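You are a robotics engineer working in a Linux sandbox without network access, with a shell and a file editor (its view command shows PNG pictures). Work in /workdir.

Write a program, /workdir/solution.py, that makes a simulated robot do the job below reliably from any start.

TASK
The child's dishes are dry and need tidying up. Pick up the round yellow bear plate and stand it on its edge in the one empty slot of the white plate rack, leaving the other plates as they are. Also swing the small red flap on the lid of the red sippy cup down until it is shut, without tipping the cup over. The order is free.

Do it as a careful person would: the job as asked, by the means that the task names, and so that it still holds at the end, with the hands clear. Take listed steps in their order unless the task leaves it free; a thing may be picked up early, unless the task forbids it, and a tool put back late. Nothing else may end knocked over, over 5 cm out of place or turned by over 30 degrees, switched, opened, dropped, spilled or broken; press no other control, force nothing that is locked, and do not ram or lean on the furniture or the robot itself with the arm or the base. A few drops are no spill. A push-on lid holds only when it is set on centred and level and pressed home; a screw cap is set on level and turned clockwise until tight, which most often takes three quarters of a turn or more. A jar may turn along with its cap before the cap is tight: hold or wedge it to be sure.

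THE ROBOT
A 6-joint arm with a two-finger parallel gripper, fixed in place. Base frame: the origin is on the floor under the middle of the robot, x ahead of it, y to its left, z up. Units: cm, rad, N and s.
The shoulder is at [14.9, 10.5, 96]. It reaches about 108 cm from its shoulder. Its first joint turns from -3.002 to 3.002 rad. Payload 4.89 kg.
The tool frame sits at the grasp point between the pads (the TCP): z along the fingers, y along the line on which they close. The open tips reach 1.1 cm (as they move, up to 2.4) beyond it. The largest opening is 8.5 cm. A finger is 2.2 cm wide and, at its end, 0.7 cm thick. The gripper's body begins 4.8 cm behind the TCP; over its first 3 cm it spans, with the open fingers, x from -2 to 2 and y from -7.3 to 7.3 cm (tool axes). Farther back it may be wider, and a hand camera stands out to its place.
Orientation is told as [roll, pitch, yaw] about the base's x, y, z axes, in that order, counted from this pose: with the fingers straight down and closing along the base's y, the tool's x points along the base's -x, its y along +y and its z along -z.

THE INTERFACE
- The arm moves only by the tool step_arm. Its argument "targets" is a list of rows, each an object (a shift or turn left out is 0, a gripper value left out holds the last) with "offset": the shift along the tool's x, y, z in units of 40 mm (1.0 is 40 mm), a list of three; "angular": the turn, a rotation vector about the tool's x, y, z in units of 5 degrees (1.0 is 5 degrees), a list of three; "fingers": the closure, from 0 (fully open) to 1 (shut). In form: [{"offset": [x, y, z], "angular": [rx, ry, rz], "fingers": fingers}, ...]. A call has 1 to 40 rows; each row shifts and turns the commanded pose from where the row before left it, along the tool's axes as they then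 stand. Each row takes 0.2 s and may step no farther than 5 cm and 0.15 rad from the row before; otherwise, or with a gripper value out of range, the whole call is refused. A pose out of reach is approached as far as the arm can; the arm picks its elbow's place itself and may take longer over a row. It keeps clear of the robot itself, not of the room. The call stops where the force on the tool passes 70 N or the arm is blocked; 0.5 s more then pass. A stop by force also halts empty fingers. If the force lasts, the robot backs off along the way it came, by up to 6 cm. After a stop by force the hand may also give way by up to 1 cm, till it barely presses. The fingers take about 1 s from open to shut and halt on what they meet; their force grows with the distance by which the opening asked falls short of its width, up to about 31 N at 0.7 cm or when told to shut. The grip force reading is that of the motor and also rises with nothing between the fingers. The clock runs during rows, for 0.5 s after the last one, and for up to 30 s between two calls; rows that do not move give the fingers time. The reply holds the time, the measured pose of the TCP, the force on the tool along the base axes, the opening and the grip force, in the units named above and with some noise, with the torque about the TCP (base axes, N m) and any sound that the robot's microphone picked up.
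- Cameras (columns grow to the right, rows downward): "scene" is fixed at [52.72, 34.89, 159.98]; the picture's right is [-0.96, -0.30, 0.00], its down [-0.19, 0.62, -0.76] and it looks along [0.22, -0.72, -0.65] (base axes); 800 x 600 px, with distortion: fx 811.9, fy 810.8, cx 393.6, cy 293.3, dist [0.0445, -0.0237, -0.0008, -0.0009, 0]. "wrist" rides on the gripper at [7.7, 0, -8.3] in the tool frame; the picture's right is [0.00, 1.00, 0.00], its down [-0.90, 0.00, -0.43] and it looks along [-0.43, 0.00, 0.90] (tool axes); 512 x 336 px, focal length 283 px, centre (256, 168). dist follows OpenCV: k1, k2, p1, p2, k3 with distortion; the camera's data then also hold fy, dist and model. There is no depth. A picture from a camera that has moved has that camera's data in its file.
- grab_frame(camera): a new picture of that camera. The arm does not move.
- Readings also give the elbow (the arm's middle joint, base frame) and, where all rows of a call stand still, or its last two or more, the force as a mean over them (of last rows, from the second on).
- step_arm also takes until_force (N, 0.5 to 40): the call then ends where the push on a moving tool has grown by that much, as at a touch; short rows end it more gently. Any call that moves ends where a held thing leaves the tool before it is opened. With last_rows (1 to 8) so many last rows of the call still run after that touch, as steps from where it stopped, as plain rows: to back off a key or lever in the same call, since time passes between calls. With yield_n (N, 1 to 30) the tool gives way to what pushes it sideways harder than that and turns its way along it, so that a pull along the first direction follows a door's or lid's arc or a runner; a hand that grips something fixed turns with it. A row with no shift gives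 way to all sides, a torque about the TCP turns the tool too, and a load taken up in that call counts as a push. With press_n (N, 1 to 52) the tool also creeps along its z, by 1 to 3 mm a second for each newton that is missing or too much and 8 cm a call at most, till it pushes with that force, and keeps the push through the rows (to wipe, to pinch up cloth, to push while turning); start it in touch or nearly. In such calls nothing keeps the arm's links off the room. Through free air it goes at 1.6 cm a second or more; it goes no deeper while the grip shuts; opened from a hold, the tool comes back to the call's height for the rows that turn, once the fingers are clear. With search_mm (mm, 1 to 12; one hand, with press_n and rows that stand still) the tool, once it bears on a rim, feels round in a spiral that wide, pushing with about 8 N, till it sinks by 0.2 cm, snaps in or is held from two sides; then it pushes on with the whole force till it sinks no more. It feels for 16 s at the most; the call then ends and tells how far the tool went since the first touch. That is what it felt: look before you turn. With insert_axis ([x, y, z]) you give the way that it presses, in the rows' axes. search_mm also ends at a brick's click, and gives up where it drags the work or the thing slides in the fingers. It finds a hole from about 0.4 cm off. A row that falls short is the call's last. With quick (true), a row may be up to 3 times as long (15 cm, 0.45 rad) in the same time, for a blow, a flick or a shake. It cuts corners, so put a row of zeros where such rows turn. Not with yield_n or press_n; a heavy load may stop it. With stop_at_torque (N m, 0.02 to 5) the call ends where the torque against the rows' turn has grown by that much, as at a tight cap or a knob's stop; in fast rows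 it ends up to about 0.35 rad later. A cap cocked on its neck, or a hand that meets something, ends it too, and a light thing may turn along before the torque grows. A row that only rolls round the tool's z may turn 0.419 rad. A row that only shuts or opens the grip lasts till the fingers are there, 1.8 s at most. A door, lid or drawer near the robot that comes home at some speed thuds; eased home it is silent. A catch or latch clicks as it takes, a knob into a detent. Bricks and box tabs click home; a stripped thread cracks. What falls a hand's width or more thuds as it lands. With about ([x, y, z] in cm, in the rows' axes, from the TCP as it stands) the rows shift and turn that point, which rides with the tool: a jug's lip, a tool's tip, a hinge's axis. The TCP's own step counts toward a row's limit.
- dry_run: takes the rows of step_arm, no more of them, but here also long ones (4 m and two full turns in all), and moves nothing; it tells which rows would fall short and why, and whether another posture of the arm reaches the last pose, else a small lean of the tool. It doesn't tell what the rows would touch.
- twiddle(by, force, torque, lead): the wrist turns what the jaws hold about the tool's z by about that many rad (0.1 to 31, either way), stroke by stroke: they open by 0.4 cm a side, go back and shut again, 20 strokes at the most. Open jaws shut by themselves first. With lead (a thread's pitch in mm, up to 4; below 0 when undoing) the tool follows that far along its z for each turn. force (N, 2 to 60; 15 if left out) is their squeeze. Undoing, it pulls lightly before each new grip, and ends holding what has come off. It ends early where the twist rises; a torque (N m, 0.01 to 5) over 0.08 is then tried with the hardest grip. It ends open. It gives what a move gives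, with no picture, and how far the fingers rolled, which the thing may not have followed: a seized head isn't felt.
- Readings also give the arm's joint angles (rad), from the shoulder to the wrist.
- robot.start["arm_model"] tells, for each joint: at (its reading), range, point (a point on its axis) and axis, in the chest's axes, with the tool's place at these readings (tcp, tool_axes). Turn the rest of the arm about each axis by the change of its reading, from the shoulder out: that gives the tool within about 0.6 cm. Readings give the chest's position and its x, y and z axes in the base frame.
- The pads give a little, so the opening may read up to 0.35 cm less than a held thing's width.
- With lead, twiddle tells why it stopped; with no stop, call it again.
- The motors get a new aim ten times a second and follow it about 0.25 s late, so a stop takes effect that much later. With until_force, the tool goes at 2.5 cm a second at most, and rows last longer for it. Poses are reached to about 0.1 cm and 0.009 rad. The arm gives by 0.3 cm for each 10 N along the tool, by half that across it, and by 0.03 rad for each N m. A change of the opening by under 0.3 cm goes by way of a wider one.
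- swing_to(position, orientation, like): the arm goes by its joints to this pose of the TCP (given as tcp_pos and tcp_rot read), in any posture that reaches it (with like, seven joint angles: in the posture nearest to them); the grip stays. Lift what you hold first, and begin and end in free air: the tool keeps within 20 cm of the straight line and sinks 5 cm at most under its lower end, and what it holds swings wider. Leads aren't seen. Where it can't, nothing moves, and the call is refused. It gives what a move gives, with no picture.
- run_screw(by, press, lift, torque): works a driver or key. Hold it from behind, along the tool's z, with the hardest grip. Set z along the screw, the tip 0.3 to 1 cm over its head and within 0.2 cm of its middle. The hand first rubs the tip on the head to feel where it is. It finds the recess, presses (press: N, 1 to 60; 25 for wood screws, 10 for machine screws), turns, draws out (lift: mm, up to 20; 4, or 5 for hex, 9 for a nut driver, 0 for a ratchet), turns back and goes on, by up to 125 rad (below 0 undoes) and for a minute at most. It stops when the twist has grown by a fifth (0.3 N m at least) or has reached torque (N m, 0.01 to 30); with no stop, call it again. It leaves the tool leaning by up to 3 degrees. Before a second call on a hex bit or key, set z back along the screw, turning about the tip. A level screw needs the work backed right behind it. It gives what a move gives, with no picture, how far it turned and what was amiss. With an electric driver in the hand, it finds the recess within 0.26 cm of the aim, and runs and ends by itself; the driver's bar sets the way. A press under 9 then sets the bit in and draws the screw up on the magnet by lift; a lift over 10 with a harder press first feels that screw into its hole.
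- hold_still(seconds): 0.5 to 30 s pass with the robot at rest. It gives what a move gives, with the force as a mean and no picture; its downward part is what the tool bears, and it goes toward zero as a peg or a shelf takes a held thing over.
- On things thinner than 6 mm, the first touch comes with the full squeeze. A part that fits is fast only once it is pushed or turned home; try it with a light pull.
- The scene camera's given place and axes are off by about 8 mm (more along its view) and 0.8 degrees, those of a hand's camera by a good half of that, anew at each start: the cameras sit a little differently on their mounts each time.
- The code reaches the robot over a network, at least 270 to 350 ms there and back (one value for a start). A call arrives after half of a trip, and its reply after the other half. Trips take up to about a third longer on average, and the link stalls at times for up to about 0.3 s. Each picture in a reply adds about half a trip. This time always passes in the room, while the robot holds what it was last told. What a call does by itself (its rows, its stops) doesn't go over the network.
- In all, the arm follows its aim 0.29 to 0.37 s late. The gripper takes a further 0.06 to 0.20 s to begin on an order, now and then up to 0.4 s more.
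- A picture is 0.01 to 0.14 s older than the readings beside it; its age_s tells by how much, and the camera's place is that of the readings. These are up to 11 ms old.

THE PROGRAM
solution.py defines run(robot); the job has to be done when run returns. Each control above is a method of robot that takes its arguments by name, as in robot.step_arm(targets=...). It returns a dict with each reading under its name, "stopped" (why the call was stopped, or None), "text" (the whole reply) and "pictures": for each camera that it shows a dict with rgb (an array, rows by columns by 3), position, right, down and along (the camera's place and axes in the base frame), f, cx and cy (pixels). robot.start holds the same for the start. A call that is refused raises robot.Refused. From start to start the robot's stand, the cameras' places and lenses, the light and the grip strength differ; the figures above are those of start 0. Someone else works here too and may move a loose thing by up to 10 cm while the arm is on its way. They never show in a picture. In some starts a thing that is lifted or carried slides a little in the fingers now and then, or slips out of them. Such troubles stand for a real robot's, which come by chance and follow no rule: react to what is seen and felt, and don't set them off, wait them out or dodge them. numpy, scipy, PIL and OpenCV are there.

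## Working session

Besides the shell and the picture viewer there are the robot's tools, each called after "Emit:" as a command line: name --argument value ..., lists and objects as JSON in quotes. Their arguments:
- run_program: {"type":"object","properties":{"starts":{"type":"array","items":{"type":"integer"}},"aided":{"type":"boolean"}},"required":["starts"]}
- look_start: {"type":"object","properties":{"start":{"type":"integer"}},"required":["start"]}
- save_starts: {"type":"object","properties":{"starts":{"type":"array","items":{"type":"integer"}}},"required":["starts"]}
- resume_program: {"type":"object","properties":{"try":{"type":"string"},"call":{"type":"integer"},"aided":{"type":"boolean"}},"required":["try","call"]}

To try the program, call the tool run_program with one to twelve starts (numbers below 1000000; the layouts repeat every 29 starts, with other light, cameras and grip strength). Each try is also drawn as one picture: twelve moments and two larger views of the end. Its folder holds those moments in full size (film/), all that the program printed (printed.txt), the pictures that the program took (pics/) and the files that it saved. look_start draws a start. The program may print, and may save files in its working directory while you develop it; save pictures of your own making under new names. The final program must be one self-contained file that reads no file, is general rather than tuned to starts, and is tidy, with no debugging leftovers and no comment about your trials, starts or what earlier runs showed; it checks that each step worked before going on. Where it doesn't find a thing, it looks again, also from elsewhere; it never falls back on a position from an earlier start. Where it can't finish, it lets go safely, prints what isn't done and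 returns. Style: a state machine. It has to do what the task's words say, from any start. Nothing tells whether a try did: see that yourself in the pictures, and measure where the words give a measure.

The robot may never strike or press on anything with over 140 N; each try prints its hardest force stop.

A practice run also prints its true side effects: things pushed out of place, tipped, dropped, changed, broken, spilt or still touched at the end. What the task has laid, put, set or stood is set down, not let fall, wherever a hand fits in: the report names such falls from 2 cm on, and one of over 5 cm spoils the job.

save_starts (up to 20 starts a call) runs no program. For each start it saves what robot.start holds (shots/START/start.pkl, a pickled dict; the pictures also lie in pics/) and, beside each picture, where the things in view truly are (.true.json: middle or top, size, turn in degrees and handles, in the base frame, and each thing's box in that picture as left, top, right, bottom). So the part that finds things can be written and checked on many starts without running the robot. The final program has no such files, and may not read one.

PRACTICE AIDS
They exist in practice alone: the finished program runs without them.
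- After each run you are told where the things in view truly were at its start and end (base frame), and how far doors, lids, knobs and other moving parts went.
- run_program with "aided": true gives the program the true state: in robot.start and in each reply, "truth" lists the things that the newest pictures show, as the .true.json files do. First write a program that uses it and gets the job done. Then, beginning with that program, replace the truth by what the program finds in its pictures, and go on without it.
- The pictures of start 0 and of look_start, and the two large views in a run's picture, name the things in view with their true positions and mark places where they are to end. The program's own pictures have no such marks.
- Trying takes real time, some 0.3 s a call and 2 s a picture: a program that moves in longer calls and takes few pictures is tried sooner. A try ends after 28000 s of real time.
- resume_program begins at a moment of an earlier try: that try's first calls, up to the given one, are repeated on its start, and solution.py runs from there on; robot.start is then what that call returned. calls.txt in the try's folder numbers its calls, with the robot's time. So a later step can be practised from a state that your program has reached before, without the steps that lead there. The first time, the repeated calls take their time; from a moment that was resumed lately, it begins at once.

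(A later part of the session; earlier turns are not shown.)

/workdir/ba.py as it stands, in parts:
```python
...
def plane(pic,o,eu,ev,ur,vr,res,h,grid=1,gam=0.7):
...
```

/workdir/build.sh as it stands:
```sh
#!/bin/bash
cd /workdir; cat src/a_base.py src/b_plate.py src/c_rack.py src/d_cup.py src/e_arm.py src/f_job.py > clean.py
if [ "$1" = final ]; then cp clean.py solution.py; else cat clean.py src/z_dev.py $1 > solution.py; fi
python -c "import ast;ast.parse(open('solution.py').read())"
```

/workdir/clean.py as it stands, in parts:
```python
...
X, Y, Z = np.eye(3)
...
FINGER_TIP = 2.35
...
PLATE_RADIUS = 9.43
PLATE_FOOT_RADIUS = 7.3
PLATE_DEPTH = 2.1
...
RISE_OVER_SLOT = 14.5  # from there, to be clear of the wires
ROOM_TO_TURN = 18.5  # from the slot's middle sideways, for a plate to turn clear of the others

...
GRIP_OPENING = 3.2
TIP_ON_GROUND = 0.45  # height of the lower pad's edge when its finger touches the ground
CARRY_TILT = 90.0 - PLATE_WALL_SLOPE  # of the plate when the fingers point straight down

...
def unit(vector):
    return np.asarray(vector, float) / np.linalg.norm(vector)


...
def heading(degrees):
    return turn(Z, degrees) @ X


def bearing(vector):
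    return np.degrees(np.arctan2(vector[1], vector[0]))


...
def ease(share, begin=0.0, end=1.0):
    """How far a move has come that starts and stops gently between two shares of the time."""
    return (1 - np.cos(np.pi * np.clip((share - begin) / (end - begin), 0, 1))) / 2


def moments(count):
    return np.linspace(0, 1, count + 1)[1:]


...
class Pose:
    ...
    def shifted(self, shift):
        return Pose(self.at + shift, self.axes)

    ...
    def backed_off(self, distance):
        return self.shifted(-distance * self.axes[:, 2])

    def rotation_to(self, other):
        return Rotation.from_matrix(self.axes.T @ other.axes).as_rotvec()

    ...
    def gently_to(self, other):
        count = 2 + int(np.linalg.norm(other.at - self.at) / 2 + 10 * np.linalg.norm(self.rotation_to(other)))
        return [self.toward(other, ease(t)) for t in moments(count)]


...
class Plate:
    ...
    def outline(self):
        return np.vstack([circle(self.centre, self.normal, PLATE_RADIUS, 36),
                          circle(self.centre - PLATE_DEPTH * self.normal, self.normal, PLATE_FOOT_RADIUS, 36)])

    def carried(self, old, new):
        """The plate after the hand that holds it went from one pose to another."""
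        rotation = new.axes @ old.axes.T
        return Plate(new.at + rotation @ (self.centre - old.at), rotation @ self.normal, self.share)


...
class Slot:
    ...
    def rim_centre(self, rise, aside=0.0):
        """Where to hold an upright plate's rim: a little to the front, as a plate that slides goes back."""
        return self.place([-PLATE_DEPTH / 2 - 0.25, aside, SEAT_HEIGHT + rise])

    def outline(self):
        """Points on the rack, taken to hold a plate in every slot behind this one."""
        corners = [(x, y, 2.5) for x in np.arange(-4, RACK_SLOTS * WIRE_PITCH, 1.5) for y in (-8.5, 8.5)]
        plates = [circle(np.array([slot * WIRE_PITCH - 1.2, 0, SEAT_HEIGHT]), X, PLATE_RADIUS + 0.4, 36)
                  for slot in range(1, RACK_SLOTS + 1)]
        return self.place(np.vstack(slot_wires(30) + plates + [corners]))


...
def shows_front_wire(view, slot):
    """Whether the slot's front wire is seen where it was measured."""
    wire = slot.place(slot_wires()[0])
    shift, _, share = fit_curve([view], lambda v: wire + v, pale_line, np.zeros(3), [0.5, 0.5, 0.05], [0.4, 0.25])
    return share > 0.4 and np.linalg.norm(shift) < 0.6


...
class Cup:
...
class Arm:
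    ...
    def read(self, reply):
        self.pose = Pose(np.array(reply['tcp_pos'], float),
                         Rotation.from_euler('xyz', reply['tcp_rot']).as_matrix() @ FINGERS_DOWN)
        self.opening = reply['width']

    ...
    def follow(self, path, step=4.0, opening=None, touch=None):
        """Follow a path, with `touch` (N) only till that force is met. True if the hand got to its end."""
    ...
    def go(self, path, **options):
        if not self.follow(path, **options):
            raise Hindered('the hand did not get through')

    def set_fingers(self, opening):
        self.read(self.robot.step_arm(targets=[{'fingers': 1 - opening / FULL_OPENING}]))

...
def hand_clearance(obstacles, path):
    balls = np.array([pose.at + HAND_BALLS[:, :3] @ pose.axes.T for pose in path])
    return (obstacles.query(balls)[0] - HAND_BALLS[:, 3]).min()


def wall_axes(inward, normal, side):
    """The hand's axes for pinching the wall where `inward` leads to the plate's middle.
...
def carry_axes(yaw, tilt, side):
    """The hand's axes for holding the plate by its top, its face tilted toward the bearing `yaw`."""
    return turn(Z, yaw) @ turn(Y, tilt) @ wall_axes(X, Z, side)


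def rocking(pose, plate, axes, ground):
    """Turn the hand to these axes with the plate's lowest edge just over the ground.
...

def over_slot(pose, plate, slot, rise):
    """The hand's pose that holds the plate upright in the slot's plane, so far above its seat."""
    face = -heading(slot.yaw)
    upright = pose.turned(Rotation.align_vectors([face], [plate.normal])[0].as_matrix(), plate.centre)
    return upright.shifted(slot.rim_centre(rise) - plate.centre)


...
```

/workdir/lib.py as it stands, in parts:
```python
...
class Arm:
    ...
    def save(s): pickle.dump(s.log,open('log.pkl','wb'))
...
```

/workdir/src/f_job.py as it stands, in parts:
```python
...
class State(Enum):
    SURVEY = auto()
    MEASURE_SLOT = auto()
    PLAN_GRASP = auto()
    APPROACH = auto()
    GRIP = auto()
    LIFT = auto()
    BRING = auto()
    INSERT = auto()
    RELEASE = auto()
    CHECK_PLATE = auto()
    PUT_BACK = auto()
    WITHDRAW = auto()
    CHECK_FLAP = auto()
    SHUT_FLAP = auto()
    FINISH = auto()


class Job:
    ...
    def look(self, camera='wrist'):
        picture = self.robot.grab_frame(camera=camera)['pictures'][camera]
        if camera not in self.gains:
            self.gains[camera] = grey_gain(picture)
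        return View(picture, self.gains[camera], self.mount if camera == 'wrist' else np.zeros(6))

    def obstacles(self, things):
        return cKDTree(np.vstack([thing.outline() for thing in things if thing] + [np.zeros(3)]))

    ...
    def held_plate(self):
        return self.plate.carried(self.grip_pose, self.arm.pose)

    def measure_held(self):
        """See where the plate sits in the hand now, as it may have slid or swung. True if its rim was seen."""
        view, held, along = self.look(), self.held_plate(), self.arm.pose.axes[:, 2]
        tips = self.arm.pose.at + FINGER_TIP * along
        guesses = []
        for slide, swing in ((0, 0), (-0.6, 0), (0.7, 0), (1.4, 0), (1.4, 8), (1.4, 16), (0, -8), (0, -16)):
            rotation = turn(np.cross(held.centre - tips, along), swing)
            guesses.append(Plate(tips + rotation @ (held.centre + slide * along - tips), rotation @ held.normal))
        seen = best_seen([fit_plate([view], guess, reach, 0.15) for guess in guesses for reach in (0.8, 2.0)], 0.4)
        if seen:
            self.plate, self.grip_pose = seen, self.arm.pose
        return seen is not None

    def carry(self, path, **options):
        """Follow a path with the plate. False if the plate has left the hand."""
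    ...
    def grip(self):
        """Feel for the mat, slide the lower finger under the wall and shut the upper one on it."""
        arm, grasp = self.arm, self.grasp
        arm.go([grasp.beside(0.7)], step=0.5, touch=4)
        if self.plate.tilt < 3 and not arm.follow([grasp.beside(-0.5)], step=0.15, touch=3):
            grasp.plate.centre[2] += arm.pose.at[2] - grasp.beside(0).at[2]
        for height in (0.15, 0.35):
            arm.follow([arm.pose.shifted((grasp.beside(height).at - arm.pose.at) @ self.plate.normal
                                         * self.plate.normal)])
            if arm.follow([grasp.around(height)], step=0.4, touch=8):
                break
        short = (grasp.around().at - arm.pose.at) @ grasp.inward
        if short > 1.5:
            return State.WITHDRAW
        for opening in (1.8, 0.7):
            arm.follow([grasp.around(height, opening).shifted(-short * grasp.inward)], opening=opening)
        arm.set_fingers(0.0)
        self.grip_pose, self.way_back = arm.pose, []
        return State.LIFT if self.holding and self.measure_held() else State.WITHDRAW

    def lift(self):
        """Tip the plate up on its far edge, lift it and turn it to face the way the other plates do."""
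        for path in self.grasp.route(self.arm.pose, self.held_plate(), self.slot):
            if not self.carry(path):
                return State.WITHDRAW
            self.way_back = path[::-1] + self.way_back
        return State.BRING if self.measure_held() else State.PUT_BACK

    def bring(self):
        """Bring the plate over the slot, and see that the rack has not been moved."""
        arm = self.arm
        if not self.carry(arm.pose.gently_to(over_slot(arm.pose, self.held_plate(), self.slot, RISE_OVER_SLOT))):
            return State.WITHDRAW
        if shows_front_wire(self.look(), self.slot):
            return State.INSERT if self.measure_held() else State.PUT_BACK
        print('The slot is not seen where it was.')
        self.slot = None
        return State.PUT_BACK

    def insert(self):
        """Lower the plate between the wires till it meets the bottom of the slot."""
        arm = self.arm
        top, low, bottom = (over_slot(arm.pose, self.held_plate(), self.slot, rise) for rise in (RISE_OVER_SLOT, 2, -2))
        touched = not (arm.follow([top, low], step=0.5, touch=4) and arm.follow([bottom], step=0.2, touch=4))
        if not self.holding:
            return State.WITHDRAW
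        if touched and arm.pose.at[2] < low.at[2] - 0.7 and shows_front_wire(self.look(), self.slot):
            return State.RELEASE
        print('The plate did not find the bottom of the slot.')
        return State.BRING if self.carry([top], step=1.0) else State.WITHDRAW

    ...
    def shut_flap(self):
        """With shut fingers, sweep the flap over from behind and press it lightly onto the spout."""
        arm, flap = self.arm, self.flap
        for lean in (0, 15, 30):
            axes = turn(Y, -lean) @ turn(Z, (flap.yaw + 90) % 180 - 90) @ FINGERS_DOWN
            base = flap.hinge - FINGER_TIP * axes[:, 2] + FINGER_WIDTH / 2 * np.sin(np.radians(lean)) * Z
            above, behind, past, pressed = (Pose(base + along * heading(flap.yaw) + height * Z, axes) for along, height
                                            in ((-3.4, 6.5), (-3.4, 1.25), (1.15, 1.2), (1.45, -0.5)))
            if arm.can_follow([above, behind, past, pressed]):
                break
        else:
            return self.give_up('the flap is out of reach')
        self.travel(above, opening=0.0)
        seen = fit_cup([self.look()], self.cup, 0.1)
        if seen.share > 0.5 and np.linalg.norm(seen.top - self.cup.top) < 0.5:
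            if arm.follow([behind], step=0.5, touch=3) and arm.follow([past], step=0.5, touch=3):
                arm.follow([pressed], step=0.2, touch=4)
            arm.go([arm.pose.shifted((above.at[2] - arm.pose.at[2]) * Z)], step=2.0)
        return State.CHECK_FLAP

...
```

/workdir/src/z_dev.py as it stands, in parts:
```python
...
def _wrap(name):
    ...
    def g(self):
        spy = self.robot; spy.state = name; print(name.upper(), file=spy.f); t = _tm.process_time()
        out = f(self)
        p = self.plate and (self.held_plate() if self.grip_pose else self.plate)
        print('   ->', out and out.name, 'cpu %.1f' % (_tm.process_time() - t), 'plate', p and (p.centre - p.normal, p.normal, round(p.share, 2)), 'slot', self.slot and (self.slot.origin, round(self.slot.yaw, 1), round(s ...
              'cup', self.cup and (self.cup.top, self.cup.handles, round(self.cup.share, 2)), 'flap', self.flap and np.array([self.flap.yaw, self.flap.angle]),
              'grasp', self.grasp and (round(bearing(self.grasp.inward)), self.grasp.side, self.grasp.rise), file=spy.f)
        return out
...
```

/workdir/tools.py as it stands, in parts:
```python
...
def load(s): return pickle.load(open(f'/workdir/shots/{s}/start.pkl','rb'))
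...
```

```bash
cd /workdir; cp -r src src_v1; python - <<'E'
import re
s=open('src/e_arm.py').read()
i=s.index('def over_slot(')
s=s[:i]+'''def upright(pose, plate, slot, centre):
    """The hand's pose that holds the plate at this place, upright and facing like those in the rack."""
    rotation = Rotation.align_vectors([-heading(slot.yaw)], [plate.normal])[0].as_matrix()
    return pose.turned(rotation, plate.centre).shifted(centre - plate.centre)


def bite(pose, plate):
    """How far the fingers reach over the plate's rim."""
    outward = pose.at - plate.centre
    rim = plate.centre + PLATE_RADIUS * unit(outward - plate.normal * (outward @ plate.normal))
    return FINGER_TIP - (rim - pose.at) @ pose.axes[:, 2]


@dataclass
class Grasp:
    """A way to take the plate by its wall, stand it on its edge and bring it to the rack."""
    plate: Plate
    inward: np.ndarray
    side: int
    stand: np.ndarray  # the plate's middle while it stands on its edge
    leeway: float      # how far above that it is turned and carried off

    def pose(self, radius, height, opening=GRIP_OPENING):
        """The hand with its lower pad's edge at this radius and this height over the plate's underside."""
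        axes = wall_axes(self.inward, self.plate.normal, self.side)
        edge = self.plate.centre - radius * self.inward + (height - PLATE_DEPTH) * self.plate.normal
        return Pose(edge - FINGER_TIP * axes[:, 2] - self.side * opening / 2 * axes[:, 1], axes)

    def beside(self, height):
        return self.pose(PLATE_RADIUS + 1.8, TIP_ON_GROUND + height)

    def around(self, height=0.15, opening=GRIP_OPENING):
        return self.pose(PLATE_FOOT_RADIUS - 0.4, TIP_ON_GROUND + height, opening)

    def hover(self):
        return self.beside(15.0).shifted(-5 * self.inward)

    def standing_up(self, pose, plate, slot):
        """From the grip on, as two paths: tip the plate up; turn it to face like those in the rack."""
        final_yaw = slot.yaw - 180 * self.side
        yaw = final_yaw + self.side * ((self.side * (bearing(self.inward) - final_yaw) + 90) % 360 - 90)
        tilt = max(CARRY_TILT, self.plate.tilt)
        tipping = rocking(pose, plate, carry_axes(yaw, tilt, self.side), plate.outline()[:, 2].min())
        start = plate.carried(pose, tipping[-1]).centre
        way = self.stand + self.leeway * Z - start
        in_hand = (plate.centre - pose.at) @ pose.axes
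        turning = []
        for t in moments(40):
            over, up, turned = ease(t, 0.1, 0.4), ease(t, 0, 0.4), ease(t, 0.15, 1)
            axes = carry_axes(yaw + turned * (final_yaw - yaw), tilt + turned * (90 - tilt), self.side)
            turning.append(Pose(start + way * [over, over, up] - axes @ in_hand, axes))
        return tipping, turning

    def lifting(self, pose, plate, slot):
        """From standing on its edge, the plate's way up into the slot's plane."""
        aside = np.clip((self.stand - slot.origin) @ heading(slot.yaw + 90), -ROOM_BESIDE_RACK, ROOM_BESIDE_RACK)
        step_up = max(0, slot.origin[2] + PLATE_RADIUS - self.stand[2])
        raised, ready = (upright(pose, plate, slot, centre) for centre
                         in (self.stand + (step_up + self.leeway) * Z, slot.rim_centre(RISE_OVER_SLOT, aside)))
        return pose.gently_to(raised) + raised.gently_to(ready)


def standing_place(plate, slot, obstacles):
    """Where, on the ground that the plate covers, it has room to turn and to stand on its edge."""
    middle = np.r_[plate.centre[:2], plate.outline()[:, 2].min() + PLATE_RADIUS]
    places = middle + [(x, y, 0) for x, y in product(np.arange(-5, 5.1, 0.5), repeat=2)]
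    room = np.minimum(obstacles.query(places)[0] - PLATE_RADIUS, 1.5)
    return places[np.argmax(room - 0.05 * np.linalg.norm(places - slot.origin, axis=1))]


def ranked_grasps(plate, slot, obstacles):
    """The grasps that keep clear of the obstacles, best first, each with the main poses of its way."""
    stand = standing_place(plate, slot, obstacles)
    ranked = []
    for yaw, side, leeway in product(range(-78, 79, 6), (1, -1), (2, 10, 22)):
        inward = unit(np.cross(heading(yaw + 90), plate.normal) + 1e-6 * heading(yaw))
        if inward[2] > 0.05:
            continue
        grasp = Grasp(plate, inward, side, stand, leeway)
        grip = grasp.around(opening=0.5)
        tipping, turning = grasp.standing_up(grip, plate, slot)
        standing = upright(grip, plate, slot, stand) if False else turning[-1].shifted(-leeway * Z)
        held = plate.carried(grip, standing)
        coming = [grasp.hover(), grasp.beside(8), grasp.beside(3), grasp.beside(0), grasp.around()]
        going = tipping[7::4] + turning[3::4] + [standing] + grasp.lifting(standing, held, slot)[3::2]
        rims = np.array([plate.carried(grip, pose).outline() for pose in going])
        clearance = min(hand_clearance(obstacles, coming + going), obstacles.query(rims)[0].min())
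        merit = min(clearance, 1.5) - 0.012 * abs(bearing(grip.axes[:, 2])) - 6 * inward[2] - 0.1 * leeway
        if clearance > 0.3:
            seating = [upright(standing, held, slot, slot.rim_centre(rise)) for rise in (RISE_OVER_SLOT, 0)]
            ranked.append((merit, grasp, coming + going + seating))
    ranked.sort(key=lambda entry: -entry[0])
    return [entry[1:] for entry in ranked]
'''.replace("upright(grip, plate, slot, stand) if False else ","")
open('src/e_arm.py','w').write(s)

s=open('src/a_base.py').read()
s=s.replace("ROOM_TO_TURN = 18.5  # from the slot's middle sideways, for a plate to turn clear of the others","ROOM_BESIDE_RACK = 19.5  # from the slot's middle sideways, for a plate to pass the others")
s=s.replace("CARRY_TILT =","FULL_BITE = 2.6  # how far the fingers can reach over the rim\nSAFE_BITE = 1.5  # the least that will do for carrying the plate over the rack\nCARRY_TILT =")
open('src/a_base.py','w').write(s)

s=open('src/f_job.py').read()
s=s.replace("    LIFT = auto()\n","    STAND_UP = auto()\n    REGRIP = auto()\n    LIFT = auto()\n")
s=s.replace("return State.LIFT if self.holding and self.measure_held() else State.WITHDRAW\n\n    def lift","return State.STAND_UP if self.holding and self.measure_held() else State.WITHDRAW\n\n    def lift")
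i=s.index('    def lift(self):'); j=s.index('        if shows_front_wire(self.look(), self.slot):\n            return State.INSERT')
s=s[:i]+'''    def stand_up(self):
        """Tip the plate up on its far edge and turn it to face the way the other plates do."""
        tipping, turning = self.grasp.standing_up(self.arm.pose, self.held_plate(), self.slot)
        if not (self.carry(tipping) and self.carry(turning)):
            return State.WITHDRAW
        self.way_back = turning[::-1]
        return State.REGRIP if self.measure_held() else State.PUT_BACK

    def regrip(self):
        """Rest the plate on its edge, loosen the fingers and slide them as far over the wall as they go."""
        arm = self.arm
        if not self.carry(arm.pose.gently_to(self.holding_at(self.grasp.stand + 0.8 * Z))):
            return State.WITHDRAW
        if arm.follow([arm.pose.shifted(-2.5 * Z)], step=0.15, touch=3) or not self.holding:
            return State.PUT_BACK if self.holding else State.WITHDRAW
        self.measure_held()
        plate = self.held_plate()
        deeper = Pose(arm.pose.at, wall_axes(-Z, plate.normal, self.grasp.side))
        deeper = deeper.backed_off(bite(deeper, plate) - FULL_BITE)
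        arm.set_fingers(1.0)
        arm.follow([deeper], step=0.2, touch=3)
        arm.set_fingers(0.0)
        self.plate, self.grip_pose = plate, arm.pose
        if not self.holding:
            return State.WITHDRAW
        return State.LIFT if self.measure_held() else State.PUT_BACK

    def lift(self):
        """Lift the plate into the slot's plane; take it back for a new grip if it has slid too far."""
        path = self.grasp.lifting(self.arm.pose, self.held_plate(), self.slot)
        if not self.carry(path):
            return State.WITHDRAW
        if self.measure_held() and bite(self.arm.pose, self.plate) > SAFE_BITE:
            return State.BRING
        return State.REGRIP if self.carry(path[::-1][:-3]) else State.WITHDRAW

    def bring(self):
        """Bring the plate over the slot, and see that the rack has not been moved."""
        if not self.carry(self.arm.pose.gently_to(self.holding_at(self.slot.rim_centre(RISE_OVER_SLOT)))):
            return State.WITHDRAW
'''+s[j:]
s=s.replace("(over_slot(arm.pose, self.held_plate(), self.slot, rise) for rise","(self.holding_at(self.slot.rim_centre(rise)) for rise")
s=s.replace('''    def measure_held(self):''','''    def holding_at(self, centre):
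        return upright(self.arm.pose, self.held_plate(), self.slot, centre)

    def measure_held(self):''')
s=s.replace("arm.follow([pressed], step=0.2, touch=4)","arm.follow([pressed], step=0.2, touch=6)")
open('src/f_job.py','w').write(s)
s=open('src/z_dev.py').read()
s=s.replace("self.grasp.side, self.grasp.rise)","self.grasp.side, self.grasp.leeway), 'bite', self.grip_pose and round(bite(self.grip_pose, self.plate), 2)")
open('src/z_dev.py','w').write(s)
E
./build.sh
cat > tmp/h2.py <<'E'
exec(open('/workdir/clean.py').read())
import time
np.set_printoptions(precision=2,suppress=True,linewidth=170)
slot=Slot(np.array([74.7,-35.9,88.05]),0); cup=Cup(np.array([76.8,-2.6,98.7]),94)
pl=Plate(np.array([88.7,-16.1,91.0]),Z.copy())
ob=cKDTree(np.vstack([slot.outline(),cup.outline()]))
t=time.time(); R=ranked_grasps(pl,slot,ob); print(time.time()-t,len(R), R[0][0].stand)
for g,path in R[:6]:
    grip=g.around(opening=.5); tip,lift=g.standing_up(grip,pl,slot)
    cl=[round(float(ob.query(pl.carried(grip,p).outline())[0].min()),1) for p in path[5:-2]]
    print(round(bearing(g.inward)),g.side,g.leeway,'hand',round(hand_clearance(ob,path[:-2]),1),'rim',cl,'maxrot',max(np.linalg.norm(a.rotation_to(b)) for a,b in zip(lift,lift[1:])).round(3), len(path))
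print(np.array([p.at for p in R[0][1]]).round(0).tolist())
E
python tmp/h2.py
```

```text
1.8071317672729492 18 [ 86.7  -15.1   98.33]
-6 1 2 hand 2.0 rim [2.2, 1.8, 1.6, 1.9, 1.7, 1.6, 2.1, 3.3, 6.6, 4.1, 2.4, 2.5, 2.2, 1.8, 1.8, 1.7, 2.6, 2.4, 3.4, 5.7, 6.8] maxrot 0.144 28
0 1 2 hand 2.2 rim [2.0, 1.4, 1.2, 1.4, 1.1, 1.3, 1.7, 2.9, 6.2, 4.2, 2.3, 2.5, 2.2, 1.8, 1.8, 1.7, 2.6, 2.4, 3.4, 5.7, 6.8] maxrot 0.149 28
-6 1 10 hand 2.0 rim [2.2, 1.8, 1.6, 1.9, 1.5, 1.4, 2.8, 4.3, 6.0, 7.6, 5.6, 4.2, 3.7, 3.6, 1.8, 2.3, 3.4, 3.6, 4.1, 4.4, 5.6, 6.8] maxrot 0.144 29
-12 1 2 hand 0.7 rim [2.3, 2.2, 2.1, 2.1, 2.0, 2.1, 2.3, 3.7, 6.7, 4.0, 2.6, 2.4, 2.1, 1.8, 1.8, 1.7, 2.6, 2.4, 3.4, 5.7, 6.8] maxrot 0.139 28
6 1 2 hand 0.6 rim [2.0, 1.2, 1.0, 0.7, 0.4, 0.7, 1.5, 2.6, 5.8, 4.4, 2.2, 2.5, 2.2, 1.8, 1.8, 1.7, 2.6, 2.4, 3.4, 5.7, 6.8] maxrot 0.154 28
6 -1 2 hand 1.8 rim [2.0, 1.2, 1.0, 0.7, 0.4, 0.7, 2.2, 2.6, 2.1, 5.3, 4.7, 2.7, 1.9, 1.8, 1.8, 1.7, 2.6, 2.4, 3.4, 5.7, 6.8] maxrot 0.144 28
[[72.0, -14.0, 107.0], [77.0, -15.0, 100.0], [77.0, -15.0, 95.0], [77.0, -15.0, 92.0], [81.0, -15.0, 92.0], [80.0, -15.0, 96.0], [80.0, -15.0, 99.0], [80.0, -15.0, 101.0], [80.0, -15.0, 103.0], [80.0, -15.0, 103.0], [81.0, -15.0, 105.0], [82.0, -14.0, 107.0], [83.0, -12.0, 108.0], [85.0, -12.0, 108.0], [87.0, -13.0, 108.0], [88.0, -14.0, 109.0], [87.0, -15.0, 109.0], [87.0, -15.0, 109.0], [86.0, -15.0, 109.0], [86.0, -15.0, 107.0], [86.0, -15.0, 109.0], [84.0, -15.0, 111.0], [81.0, -16.0, 115.0], [77.0, -16.0, 118.0], [74.0, -16.0, 121.0], [73.0, -16.0, 122.0], [73.0, -36.0, 122.0], [73.0, -36.0, 108.0]]
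```

Emit:
run_program --starts '[33,41,46]' --aided true

```text
start 33: the program ran to its end; ended at 175 s after 186 calls; force stops 0; side effects: none; picture: runs/018_start33/film.png
truly, at the start (base frame, cm): yellow bear plate middle [94.0, -11.0, 89.9], turned -90.0 degrees; sippy cup flap middle [81.6, 2.4, 100.1], turned to 110.0 degrees (shut 0.0, open 120.0); sippy cup lid middle [81.8, 2.4, 95.1], turned -86.0 degrees; red sippy cup middle [81.8, 2.4, 93.2], turned -86.0 degrees
truly, at the end (base frame, cm): yellow bear plate middle [94.0, -11.0, 89.9], turned -90.0 degrees; front plate rack slot top [79.7, -30.9, 89.7], turned -90.0 degrees; sippy cup flap middle [80.2, 2.3, 99.3], turned to -0.0 degrees (shut 0.0, open 120.0); sippy cup lid middle [81.8, 2.4, 95.1], turned -86.0 degrees; red sippy cup middle [81.8, 2.4, 93.2], turned -86.0 degrees; tap spout middle [98.5, 19.2, 116.5], turned to 0.0 degrees (shut -35.0, open 75.0); drying rack rod middle [87.3, 6.4, 88.4], turned to 0.0 degrees (shut -60.0, open 75.0); drying rack rod middle [87.3, 4.6, 88.4], turned to -0.0 degrees (shut -60.0, open 75.0); drying rack rod middle [87.3, 8.3, 88.4], turned to -0.0 degrees (shut -60.0, open 75.0); drying rack rod middle [87.3, 2.7, 88.4], turned to 0.0 degrees (shut -60.0, open 75.0); drying rack rod middle [87.3, 10.1, 88.4], turned to -0.0 degrees (shut -60.0, open 75.0); drying rack rod middle [87.3, 0.9, 88.4], turned to -0.0 degrees (shut -60.0, open 75.0); drying rack rod middle [87.3, -1.0, 88.4], turned to -0.0 degrees (shut -60.0, open 75.0); drying rack rod middle [87.3, -2.9, 88.4], turned to 0.0 degrees (shut -60.0, open 75.0); drying rack rod middle [87.3, -4.7, 88.4], turned to 0.0 degrees (shut -60.0, open 75.0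); roll-up drying rack middle [87.3, -6.6, 88.4], turned -90.0 degrees
truly, parts that move: sippy cup flap turns from 0 (shut) to 120 (open) degrees: 110 at the start, -0 to 110 on the way, -0 at the end; drying rack rod turns from -60 (shut) to 75 (open) degrees: -0 at the start, -0 to -0 on the way, -0 at the end; drying rack rod turns from -60 (shut) to 75 (open) degrees: 0 at the start, 0 to 0 on the way, 0 at the end; drying rack rod turns from -60 (shut) to 75 (open) degrees: 0 at the start, 0 to 0 on the way, 0 at the end; drying rack rod turns from -60 (shut) to 75 (open) degrees: -0 at the start, -0 to -0 on the way, -0 at the end; drying rack rod turns from -60 (shut) to 75 (open) degrees: 0 at the start, 0 to 0 on the way, 0 at the end; drying rack rod turns from -60 (shut) to 75 (open) degrees: 0 at the start, 0 to 0 on the way, 0 at the end; drying rack rod turns from -60 (shut) to 75 (open) degrees: -0 at the start, -0 to -0 on the way, -0 at the end
There is no clear way to take the plate as it lies.
There is no clear way to take the plate as it lies.
There is no clear way to take the plate as it lies.
There is no clear way to take the plate as it lies.
There is no clear way to take the plate as it lies.
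There is no clear way to take the plate as it lies.
Not done: the yellow plate does not stand in the rack (too many attempts at SURVEY).

start 41: the program ran to its end; ended at 207 s after 186 calls; force stops 0; side effects: none; picture: runs/018_start41/film.png
truly, at the start (base frame, cm): yellow bear plate middle [89.0, -16.0, 89.9], turned -90.0 degrees; sippy cup flap middle [76.6, -2.6, 100.1], turned to 110.0 degrees (shut 0.0, open 120.0)
truly, at the end (base frame, cm): yellow bear plate middle [93.4, -13.1, 89.9], turned -100.0 degrees; front plate rack slot top [74.7, -35.9, 89.7], turned -90.0 degrees; sippy cup flap middle [75.3, -2.7, 99.3], turned to -0.0 degrees (shut 0.0, open 120.0); sippy cup lid middle [76.9, -2.7, 95.1], turned -91.0 degrees; red sippy cup middle [76.9, -2.7, 93.2], turned -91.0 degrees; tap spout middle [93.5, 14.1, 116.5], turned to 0.0 degrees (shut -35.0, open 75.0); drying rack rod middle [82.3, -0.4, 88.4], turned to -0.0 degrees (shut -60.0, open 75.0); drying rack rod middle [82.3, 1.4, 88.4], turned to 0.0 degrees (shut -60.0, open 75.0); drying rack rod middle [82.3, -2.3, 88.4], turned to 0.0 degrees (shut -60.0, open 75.0); drying rack rod middle [82.3, 3.3, 88.4], turned to -0.0 degrees (shut -60.0, open 75.0); drying rack rod middle [82.3, -4.2, 88.4], turned to -0.0 degrees (shut -60.0, open 75.0); drying rack rod middle [82.3, 5.1, 88.4], turned to -0.0 degrees (shut -60.0, open 75.0); drying rack rod middle [82.3, -6.0, 88.4], turned to -0.0 degrees (shut -60.0, open 75.0); drying rack rod middle [82.3, -7.9, 88.4], turned to 0.0 degrees (shut -60.0, open 75.0); drying rack rod middle [82.3, -9.7, 88.4], turned to -0.0 degrees (shut -60.0, open 75.0); roll-up drying rack middle [82.3, -11.6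, 88.4], turned -90.0 degrees
truly, parts that move: sippy cup flap turns from 0 (shut) to 120 (open) degrees: 110 at the start, -0 to 110 on the way, -0 at the end; drying rack rod turns from -60 (shut) to 75 (open) degrees: 0 at the start, 0 to 0 on the way, -0 at the end; drying rack rod turns from -60 (shut) to 75 (open) degrees: -0 at the start, -0 to -0 on the way, 0 at the end; drying rack rod turns from -60 (shut) to 75 (open) degrees: -0 at the start, -0 to -0 on the way, -0 at the end; drying rack rod turns from -60 (shut) to 75 (open) degrees: 0 at the start, 0 to 0 on the way, -0 at the end; drying rack rod turns from -60 (shut) to 75 (open) degrees: 0 at the start, 0 to 0 on the way, -0 at the end; drying rack rod turns from -60 (shut) to 75 (open) degrees: 0 at the start, 0 to 0 on the way, 0 at the end; drying rack rod turns from -60 (shut) to 75 (open) degrees: -0 at the start, -0 to -0 on the way, 0 at the end
STAND_UP: the plate did not get through
There is no clear way to take the plate as it lies.
There is no clear way to take the plate as it lies.
There is no clear way to take the plate as it lies.
There is no clear way to take the plate as it lies.
There is no clear way to take the plate as it lies.
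Not done: the yellow plate does not stand in the rack (too many attempts at SURVEY).

start 46: the program ran to its end; ended at 141 s after 69 calls; force stops 0; side effects: none; picture: runs/018_start46/film.png
truly, at the start (base frame, cm): yellow bear plate middle [84.0, -11.0, 89.9], turned -90.0 degrees; front plate rack slot top [69.7, -30.9, 89.7], turned -90.0 degrees; sippy cup flap middle [71.6, 2.4, 100.1], turned to 110.0 degrees (shut 0.0, open 120.0); sippy cup lid middle [71.8, 2.4, 95.1], turned -86.0 degrees; red sippy cup middle [71.8, 2.4, 93.2], turned -86.0 degrees; drying rack rod middle [77.3, -2.9, 88.4], turned to 0.0 degrees (shut -60.0, open 75.0); drying rack rod middle [77.3, -1.0, 88.4], turned to -0.0 degrees (shut -60.0, open 75.0); drying rack rod middle [77.3, -4.7, 88.4], turned to 0.0 degrees (shut -60.0, open 75.0); drying rack rod middle [77.3, 0.9, 88.4], turned to 0.0 degrees (shut -60.0, open 75.0); roll-up drying rack middle [77.3, -6.6, 88.4], turned -90.0 degrees; drying rack rod middle [77.3, 2.7, 88.4], turned to -0.0 degrees (shut -60.0, open 75.0); drying rack rod middle [77.3, -8.4, 88.4], turned to -0.0 degrees (shut -60.0, open 75.0); drying rack rod middle [77.3, 4.6, 88.4], turned to 0.0 degrees (shut -60.0, open 75.0); drying rack rod middle [77.3, -10.3, 88.4], turned to 0.0 degrees (shut -60.0, open 75.0); drying rack rod middle [77.3, 6.4, 88.4], turned to 0.0 degrees (shut -60.0, open 75.0); drying rack rod middle [77.3, -12.1, 88.4], turned to -0.0 degrees (shut -60.0, open 75.0)
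truly, at the end (base frame, cm): yellow bear plate middle [70.2, -30.9, 98.8], turned 90.0 degrees; front plate rack slot top [69.7, -30.9, 89.7], turned -90.0 degrees; sippy cup flap middle [70.2, 2.3, 99.3], turned to -0.0 degrees (shut 0.0, open 120.0); sippy cup lid middle [71.8, 2.4, 95.1], turned -86.0 degrees; red sippy cup middle [71.8, 2.4, 93.2], turned -86.0 degrees; tap spout middle [88.5, 19.2, 116.5], turned to 0.0 degrees (shut -35.0, open 75.0); drying rack rod middle [77.3, 4.6, 88.4], turned to -0.0 degrees (shut -60.0, open 75.0); drying rack rod middle [77.3, 6.4, 88.4], turned to 0.0 degrees (shut -60.0, open 75.0); drying rack rod middle [77.3, 2.7, 88.4], turned to 0.0 degrees (shut -60.0, open 75.0); drying rack rod middle [77.3, 8.3, 88.4], turned to -0.0 degrees (shut -60.0, open 75.0); drying rack rod middle [77.3, 0.9, 88.4], turned to 0.0 degrees (shut -60.0, open 75.0); drying rack rod middle [77.3, 10.1, 88.4], turned to 0.0 degrees (shut -60.0, open 75.0); drying rack rod middle [77.3, -1.0, 88.4], turned to -0.0 degrees (shut -60.0, open 75.0); drying rack rod middle [77.3, -2.9, 88.4], turned to 0.0 degrees (shut -60.0, open 75.0); drying rack rod middle [77.3, -4.7, 88.4], turned to -0.0 degrees (shut -60.0, open 75.0); roll-up drying rack middle [77.3, -6.6, 88.4], turned -90.0 degrees
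truly, parts that move: sippy cup flap turns from 0 (shut) to 120 (open) degrees: 110 at the start, -0 to 110 on the way, -0 at the end; drying rack rod turns from -60 (shut) to 75 (open) degrees: 0 at the start, 0 to 0 on the way, 0 at the end; drying rack rod turns from -60 (shut) to 75 (open) degrees: -0 at the start, -0 to -0 on the way, -0 at the end; drying rack rod turns from -60 (shut) to 75 (open) degrees: 0 at the start, 0 to 0 on the way, -0 at the end; drying rack rod turns from -60 (shut) to 75 (open) degrees: 0 at the start, 0 to 0 on the way, 0 at the end; drying rack rod turns from -60 (shut) to 75 (open) degrees: -0 at the start, -0 to -0 on the way, 0 at the end; drying rack rod turns from -60 (shut) to 75 (open) degrees: -0 at the start, -0 to -0 on the way, 0 at the end; drying rack rod turns from -60 (shut) to 75 (open) degrees: 0 at the start, 0 to 0 on the way, -0 at the end
Done: the yellow plate stands in the rack and the sippy cup's flap is shut.
```

```bash
cd /workdir; python sm.py 018 | cut -c1-330; for s in 46 41; do sed -n '/^GRIP/,/^\(RELEASE\|SURVEY\)/p' runs/018_start$s/moves.txt | sed -E 's/slot \(array.*grasp/grasp/; s/np.float64//g; s/array//g' | cut -c1-170 | head -45; done; python - <<'E'
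import pickle
L=pickle.load(open('runs/018_start33/log.pkl','rb'))
for s,r in L[14:17]: print(r['text'][:400])
L=pickle.load(open('runs/018_start41/log.pkl','rb'))
for s,r in L:
    if s=='stand_up': print(r['text'][-400:])
E
```

```text
018_start33 SURVEY MEASURE_SLOT PLAN_GRASP SURVEY MEASURE_SLOT PLAN_GRASP SURVEY MEASURE_SLOT PLAN_GRASP SURVEY MEASURE_SLOT PLAN_GRASP SURVEY MEASURE_SLOT PLAN_GRASP SURVEY MEASURE_SLOT PLAN_GRASP WITHDRAW CHECK_FLAP SHUT_FLAP CHECK_FLAP FINISH rel [] seat [] Fmax 2 tilt 0 [] []
018_start41 SURVEY MEASURE_SLOT PLAN_GRASP APPROACH GRIP STAND_UP PUT_BACK WITHDRAW SURVEY MEASURE_SLOT PLAN_GRASP SURVEY MEASURE_SLOT PLAN_GRASP SURVEY MEASURE_SLOT PLAN_GRASP SURVEY MEASURE_SLOT PLAN_GRASP SURVEY MEASURE_SLOT PLAN_GRASP WITHDRAW CHECK_FLAP SHUT_FLAP CHECK_FLAP FINISH rel [8.1] seat [] Fmax 4 tilt 0 ['(-6, 1, 2
018_start46 SURVEY MEASURE_SLOT PLAN_GRASP APPROACH GRIP STAND_UP REGRIP LIFT BRING INSERT RELEASE CHECK_PLATE CHECK_FLAP SHUT_FLAP CHECK_FLAP FINISH rel [7.8, 8.2, 8.3, 8.3, None] seat [108.67] Fmax 4 tilt 85 ['(-6, 1, 2)'] []
GRIP
   23 4 4 [71.72, -9.9, 92.69] F [-0.2, -0.7, -0.3] w 3.14 t 44.9   
   24 9 3 [71.81, -9.77, 91.98] F [0.4, -0.7, 0.2] w 3.11 t 47.3 stopped in row 8: the force on the tool changed by as much a  
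   25 1  [71.78, -9.66, 92.19] F [0.3, 0.4, 0.0] w 3.17 t 48.5   
   26 12 8 [76.3, -10.09, 92.01] F [-0.2, -1.0, -1.3] w 3.19 t 51.8   
   27 1  [75.74, -10.19, 91.61] F [-0.4, -0.2, -0.5] w 1.86 t 53.5   
   28 1  [75.49, -10.09, 91.18] F [-1.4, 0.0, -0.5] w 0.74 t 55.2   
   29 1  [75.52, -10.06, 91.22] F [0.3, 1.6, 0.3] w 0.43 t 56.6   
   30 pic {'camera': 'wrist'}
      TRUTH yellow bear plate [ 84.9 -11.3  90.1] -92.0 2 None
   -> STAND_UP cpu 0.5 plate (([ 84.69, -11.29,  90.09]), ([-0.03, -0.02,  1.  ]), (0.67)) grasp (-6, 1, 2) bite 2.27
STAND_UP
   31 20  [75.52, -10.15, 103.05] F [0.8, 0.7, -0.7] w 0.41 t 62.6   
   32 40  [81.95, -10.33, 109.35] F [-0.6, -0.2, -4.1] w 0.41 t 71.6   
   33 pic {'camera': 'wrist'}
      TRUTH yellow bear plate [ 83.6 -10.1  99.4] 87.0 90 None
   -> REGRIP cpu 0.5 plate (([ 83.78, -10.06,  99.77]), ([-1.  ,  0.04,  0.  ]), (0.71)) grasp (-6, 1, 2) bite 1.67
REGRIP
   34 2  [81.31, -10.27, 108.42] F [1.0, 0.1, -3.3] w 0.41 t 73.9   
   35 17 3 [81.33, -10.24, 108.22] F [0.6, 0.1, -2.2] w 0.41 t 75.9 stopped in row 6: the force on the tool changed by as much a  
   36 pic {'camera': 'wrist'}
      TRUTH yellow bear plate [83.1 -9.9 98.2] 90.0 91 None
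   37 1  [81.34, -10.25, 108.26] F [0.3, -0.4, 0.5] w 1.01 t 78.2   
   38 5 3 [81.67, -10.26, 107.73] F [1.0, 0.4, 0.0] w 1.01 t 80.1 stopped in row 5: the force on the tool changed by as much a  
   39 1  [81.66, -10.25, 107.9] F [0.0, 0.0, 2.5] w 0.42 t 81.7   
   40 pic {'camera': 'wrist'}
      TRUTH yellow bear plate [ 83.2 -10.5  98.1] 91.0 90 None
   -> LIFT cpu 0.9 plate (([ 83.35, -10.39,  98.5 ]), ([-1.  , -0.03,  0.  ]), (0.74)) grasp (-6, 1, 2) bite 1.88
LIFT
   41 14  [67.75, -11.05, 122.96] F [-0.5, 0.2, -3.1] w 0.42 t 86.4   
   42 pic {'camera': 'wrist'}
      TRUTH yellow bear plate [ 69.2 -11.4 113.2] 90.0 90 None
   -> BRING cpu 0.5 plate (([ 69.36, -11.22, 113.61]), ([-1.  , -0.01,  0.01]), (0.79)) grasp (-6, 1, 2) bite 1.94
BRING
   43 11  [67.72, -30.7, 122.99] F [0.3, -0.5, -3.6] w 0.42 t 90.5   
   44 pic {'camera': 'wrist'}
      TRUTH yellow bear plate [ 69.3 -31.  113.2] 90.0 90 None
   45 pic {'camera': 'wrist'}
   -> INSERT cpu 0.5 plate (([ 69.46, -30.94, 113.59]), ([-1., -0.,  0.]), (0.81)) grasp (-6, 1, 2) bite 1.85
INSERT
   46 26 4 [67.91, -30.77, 110.4] F [-0.5, 0.0, -3.1] w 0.42 t 98.1   
   47 20 4 [67.79, -30.59, 108.67] F [0.5, -0.1, -3.0] w 0.42 t 101.2 stopped in row 11: the force on the tool changed by as much   
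   48 pic {'camera': 'wrist'}
   -> RELEASE cpu 0.0 plate (([ 69.58, -30.79,  99.28]), ([-1.  , -0.01, -0.  ]), (0.81)) grasp (-6, 1, 2) bite 1.85
RELEASE
GRIP
   23 4 4 [76.88, -14.8, 92.78] F [0.0, -0.4, -0.3] w 3.22 t 44.8   
   24 9 3 [76.89, -14.9, 92.0] F [1.1, -0.4, 1.3] w 3.14 t 47.4 stopped in row 9: the force on the tool changed by as much a  
   25 1  [76.87, -14.89, 92.15] F [0.0, 0.7, 0.3] w 3.2 t 48.5   
   26 11 8 [81.05, -15.09, 92.13] F [-1.7, 0.5, -0.7] w 3.23 t 51.7   
   27 1  [80.64, -15.04, 91.66] F [-1.0, 0.7, 0.7] w 1.83 t 53.5   
   28 1  [80.22, -15.02, 91.17] F [1.0, -0.7, 0.7] w 0.67 t 55.4   
   29 1  [80.28, -14.98, 91.25] F [1.0, 1.2, 3.5] w 0.49 t 56.8   
   30 pic {'camera': 'wrist'}
      TRUTH yellow bear plate [ 89.9 -16.3  90. ] -91.0 1 None
   -> STAND_UP cpu 0.5 plate (([ 89.61, -16.31,  89.98]), ([-0.02, -0.01,  1.  ]), (0.72)) grasp (-6, 1, 2) bite 2.1
STAND_UP
   31 20  [80.33, -15.15, 103.37] F [0.9, 0.5, -2.1] w 0.46 t 62.6   
   32 40  [85.08, -11.07, 108.42] F [0.2, 0.6, -3.3] w 0.46 t 67.4   REACH
PUT_BACK
   33 pic {'camera': 'wrist'}
      TRUTH yellow bear plate [ 86.6 -14.1  99.3] -149.0 62 None
   34 40 15 [85.01, -11.16, 95.37] F [1.4, -1.0, -1.3] w 0.46 t 76.7 stopped in row 39: the force on the tool changed by as much   
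   35 15 4 [84.99, -11.25, 95.31] F [0.7, -0.7, -1.8] w 0.46 t 78.2 stopped in row 3: the force on the tool changed by as much a  
   -> WITHDRAW cpu 0.4 plate (([ 93.49, -13.34,  91.66]), ([ 0.2 , -0.17,  0.97]), (0.76)) grasp (-6, 1, 2) bite 2.07
WITHDRAW
   36 1  [85.07, -11.21, 95.39] F [0.4, 0.9, 0.3] w 1.21 t 79.6   
   37 7 15 [80.87, -10.52, 100.84] F [0.5, 0.0, 0.3] w 1.21 t 83.3   
   38 4  [75.98, -10.62, 106.9] F [0.8, 0.1, -1.0] w 1.21 t 85.1   
   -> SURVEY cpu 0.0 plate (([ 86.45, -13.83,  99.45]), ([ 0.42, -0.78,  0.47]), (0.76)) grasp (-6, 1, 2) bite None
SURVEY
would fall short: row 13, 14, 15, 16 (row 13: joint 3 at its end (1 is at the shoulder); short by 1.0 cm and 0.122 rad; another posture of the arm reaches the last pose)
would fall short: row 13, 14, 15, 16 (row 13: joint 3 at its end (1 is at the shoulder); short by 1.0 cm and 0.14 rad; another posture of the arm reaches the last pose)
would fall short: row 12, 13, 14, 15, 16, 17 (row 12: joint 3 at its end (1 is at the shoulder); short by 1.1 cm and 0.052 rad; another posture of the arm reaches the last pose)
.15, 103.37]
tcp_rot: [0.002, -0.014, 1.463]
contact_force: [0.9, 0.5, -2.1]
wrist_torque: [0.01, -0.1, 0.03]
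width: 0.46
grasp_force: 27.0
joint angles: [-0.384, 0.646, 0.0, 0.983, 1.623, 1.557, -1.845]
elbow: [29.82, -8.81, 129.66]
joints allow a turn about the tool's z of: [4.887, -1.222]
chest position: [0.01, -0.01, 95.98]
chest axes: [[1.0, 0.0, -0.0001], [0.0, 1.0, 0.0], [0.0001, 0.0, 1.0]]
1
joint angles: [-0.349, 1.033, 0.0, 0.117, 0.981, 1.438, -0.915]
elbow: [40.45, -11.85, 117.53]
out of reach, approached as far as the arm can: row 19 (row 19: joint 3 at its end (1 is at the shoulder); short by 0.4 cm and 0.052 rad)
joints allow a turn about the tool's z of: [3.84, -2.094]
chest position: [0.01, -0.01, 95.98]
chest axes: [[1.0, 0.0, -0.0001], [0.0, 1.0, 0.0], [0.0001, 0.0, 1.0]]
```

```bash
cd /workdir; cp src/f_job.py tmp/f_job_regrip.py; cp src/e_arm.py tmp/e_arm_regrip.py; cp src_v1/* src/; python - <<'E'
from PIL import Image
import glob
fs=sorted(glob.glob('runs/017_start47/pics/*wrist.png')); print(fs[:6])
a=Image.open(fs[2]).convert('RGB').resize((768,504)); b=Image.open(fs[4]).convert('RGB').resize((768,504))
im=Image.new('RGB',(1536,504)); im.paste(a,(0,0)); im.paste(b,(768,0)); im.save('tmp/side.png')
E
```

```text
['runs/017_start47/pics/000_wrist.png', 'runs/017_start47/pics/004_wrist.png', 'runs/017_start47/pics/007_wrist.png', 'runs/017_start47/pics/009_wrist.png', 'runs/017_start47/pics/012_wrist.png', 'runs/017_start47/pics/015_wrist.png']
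```

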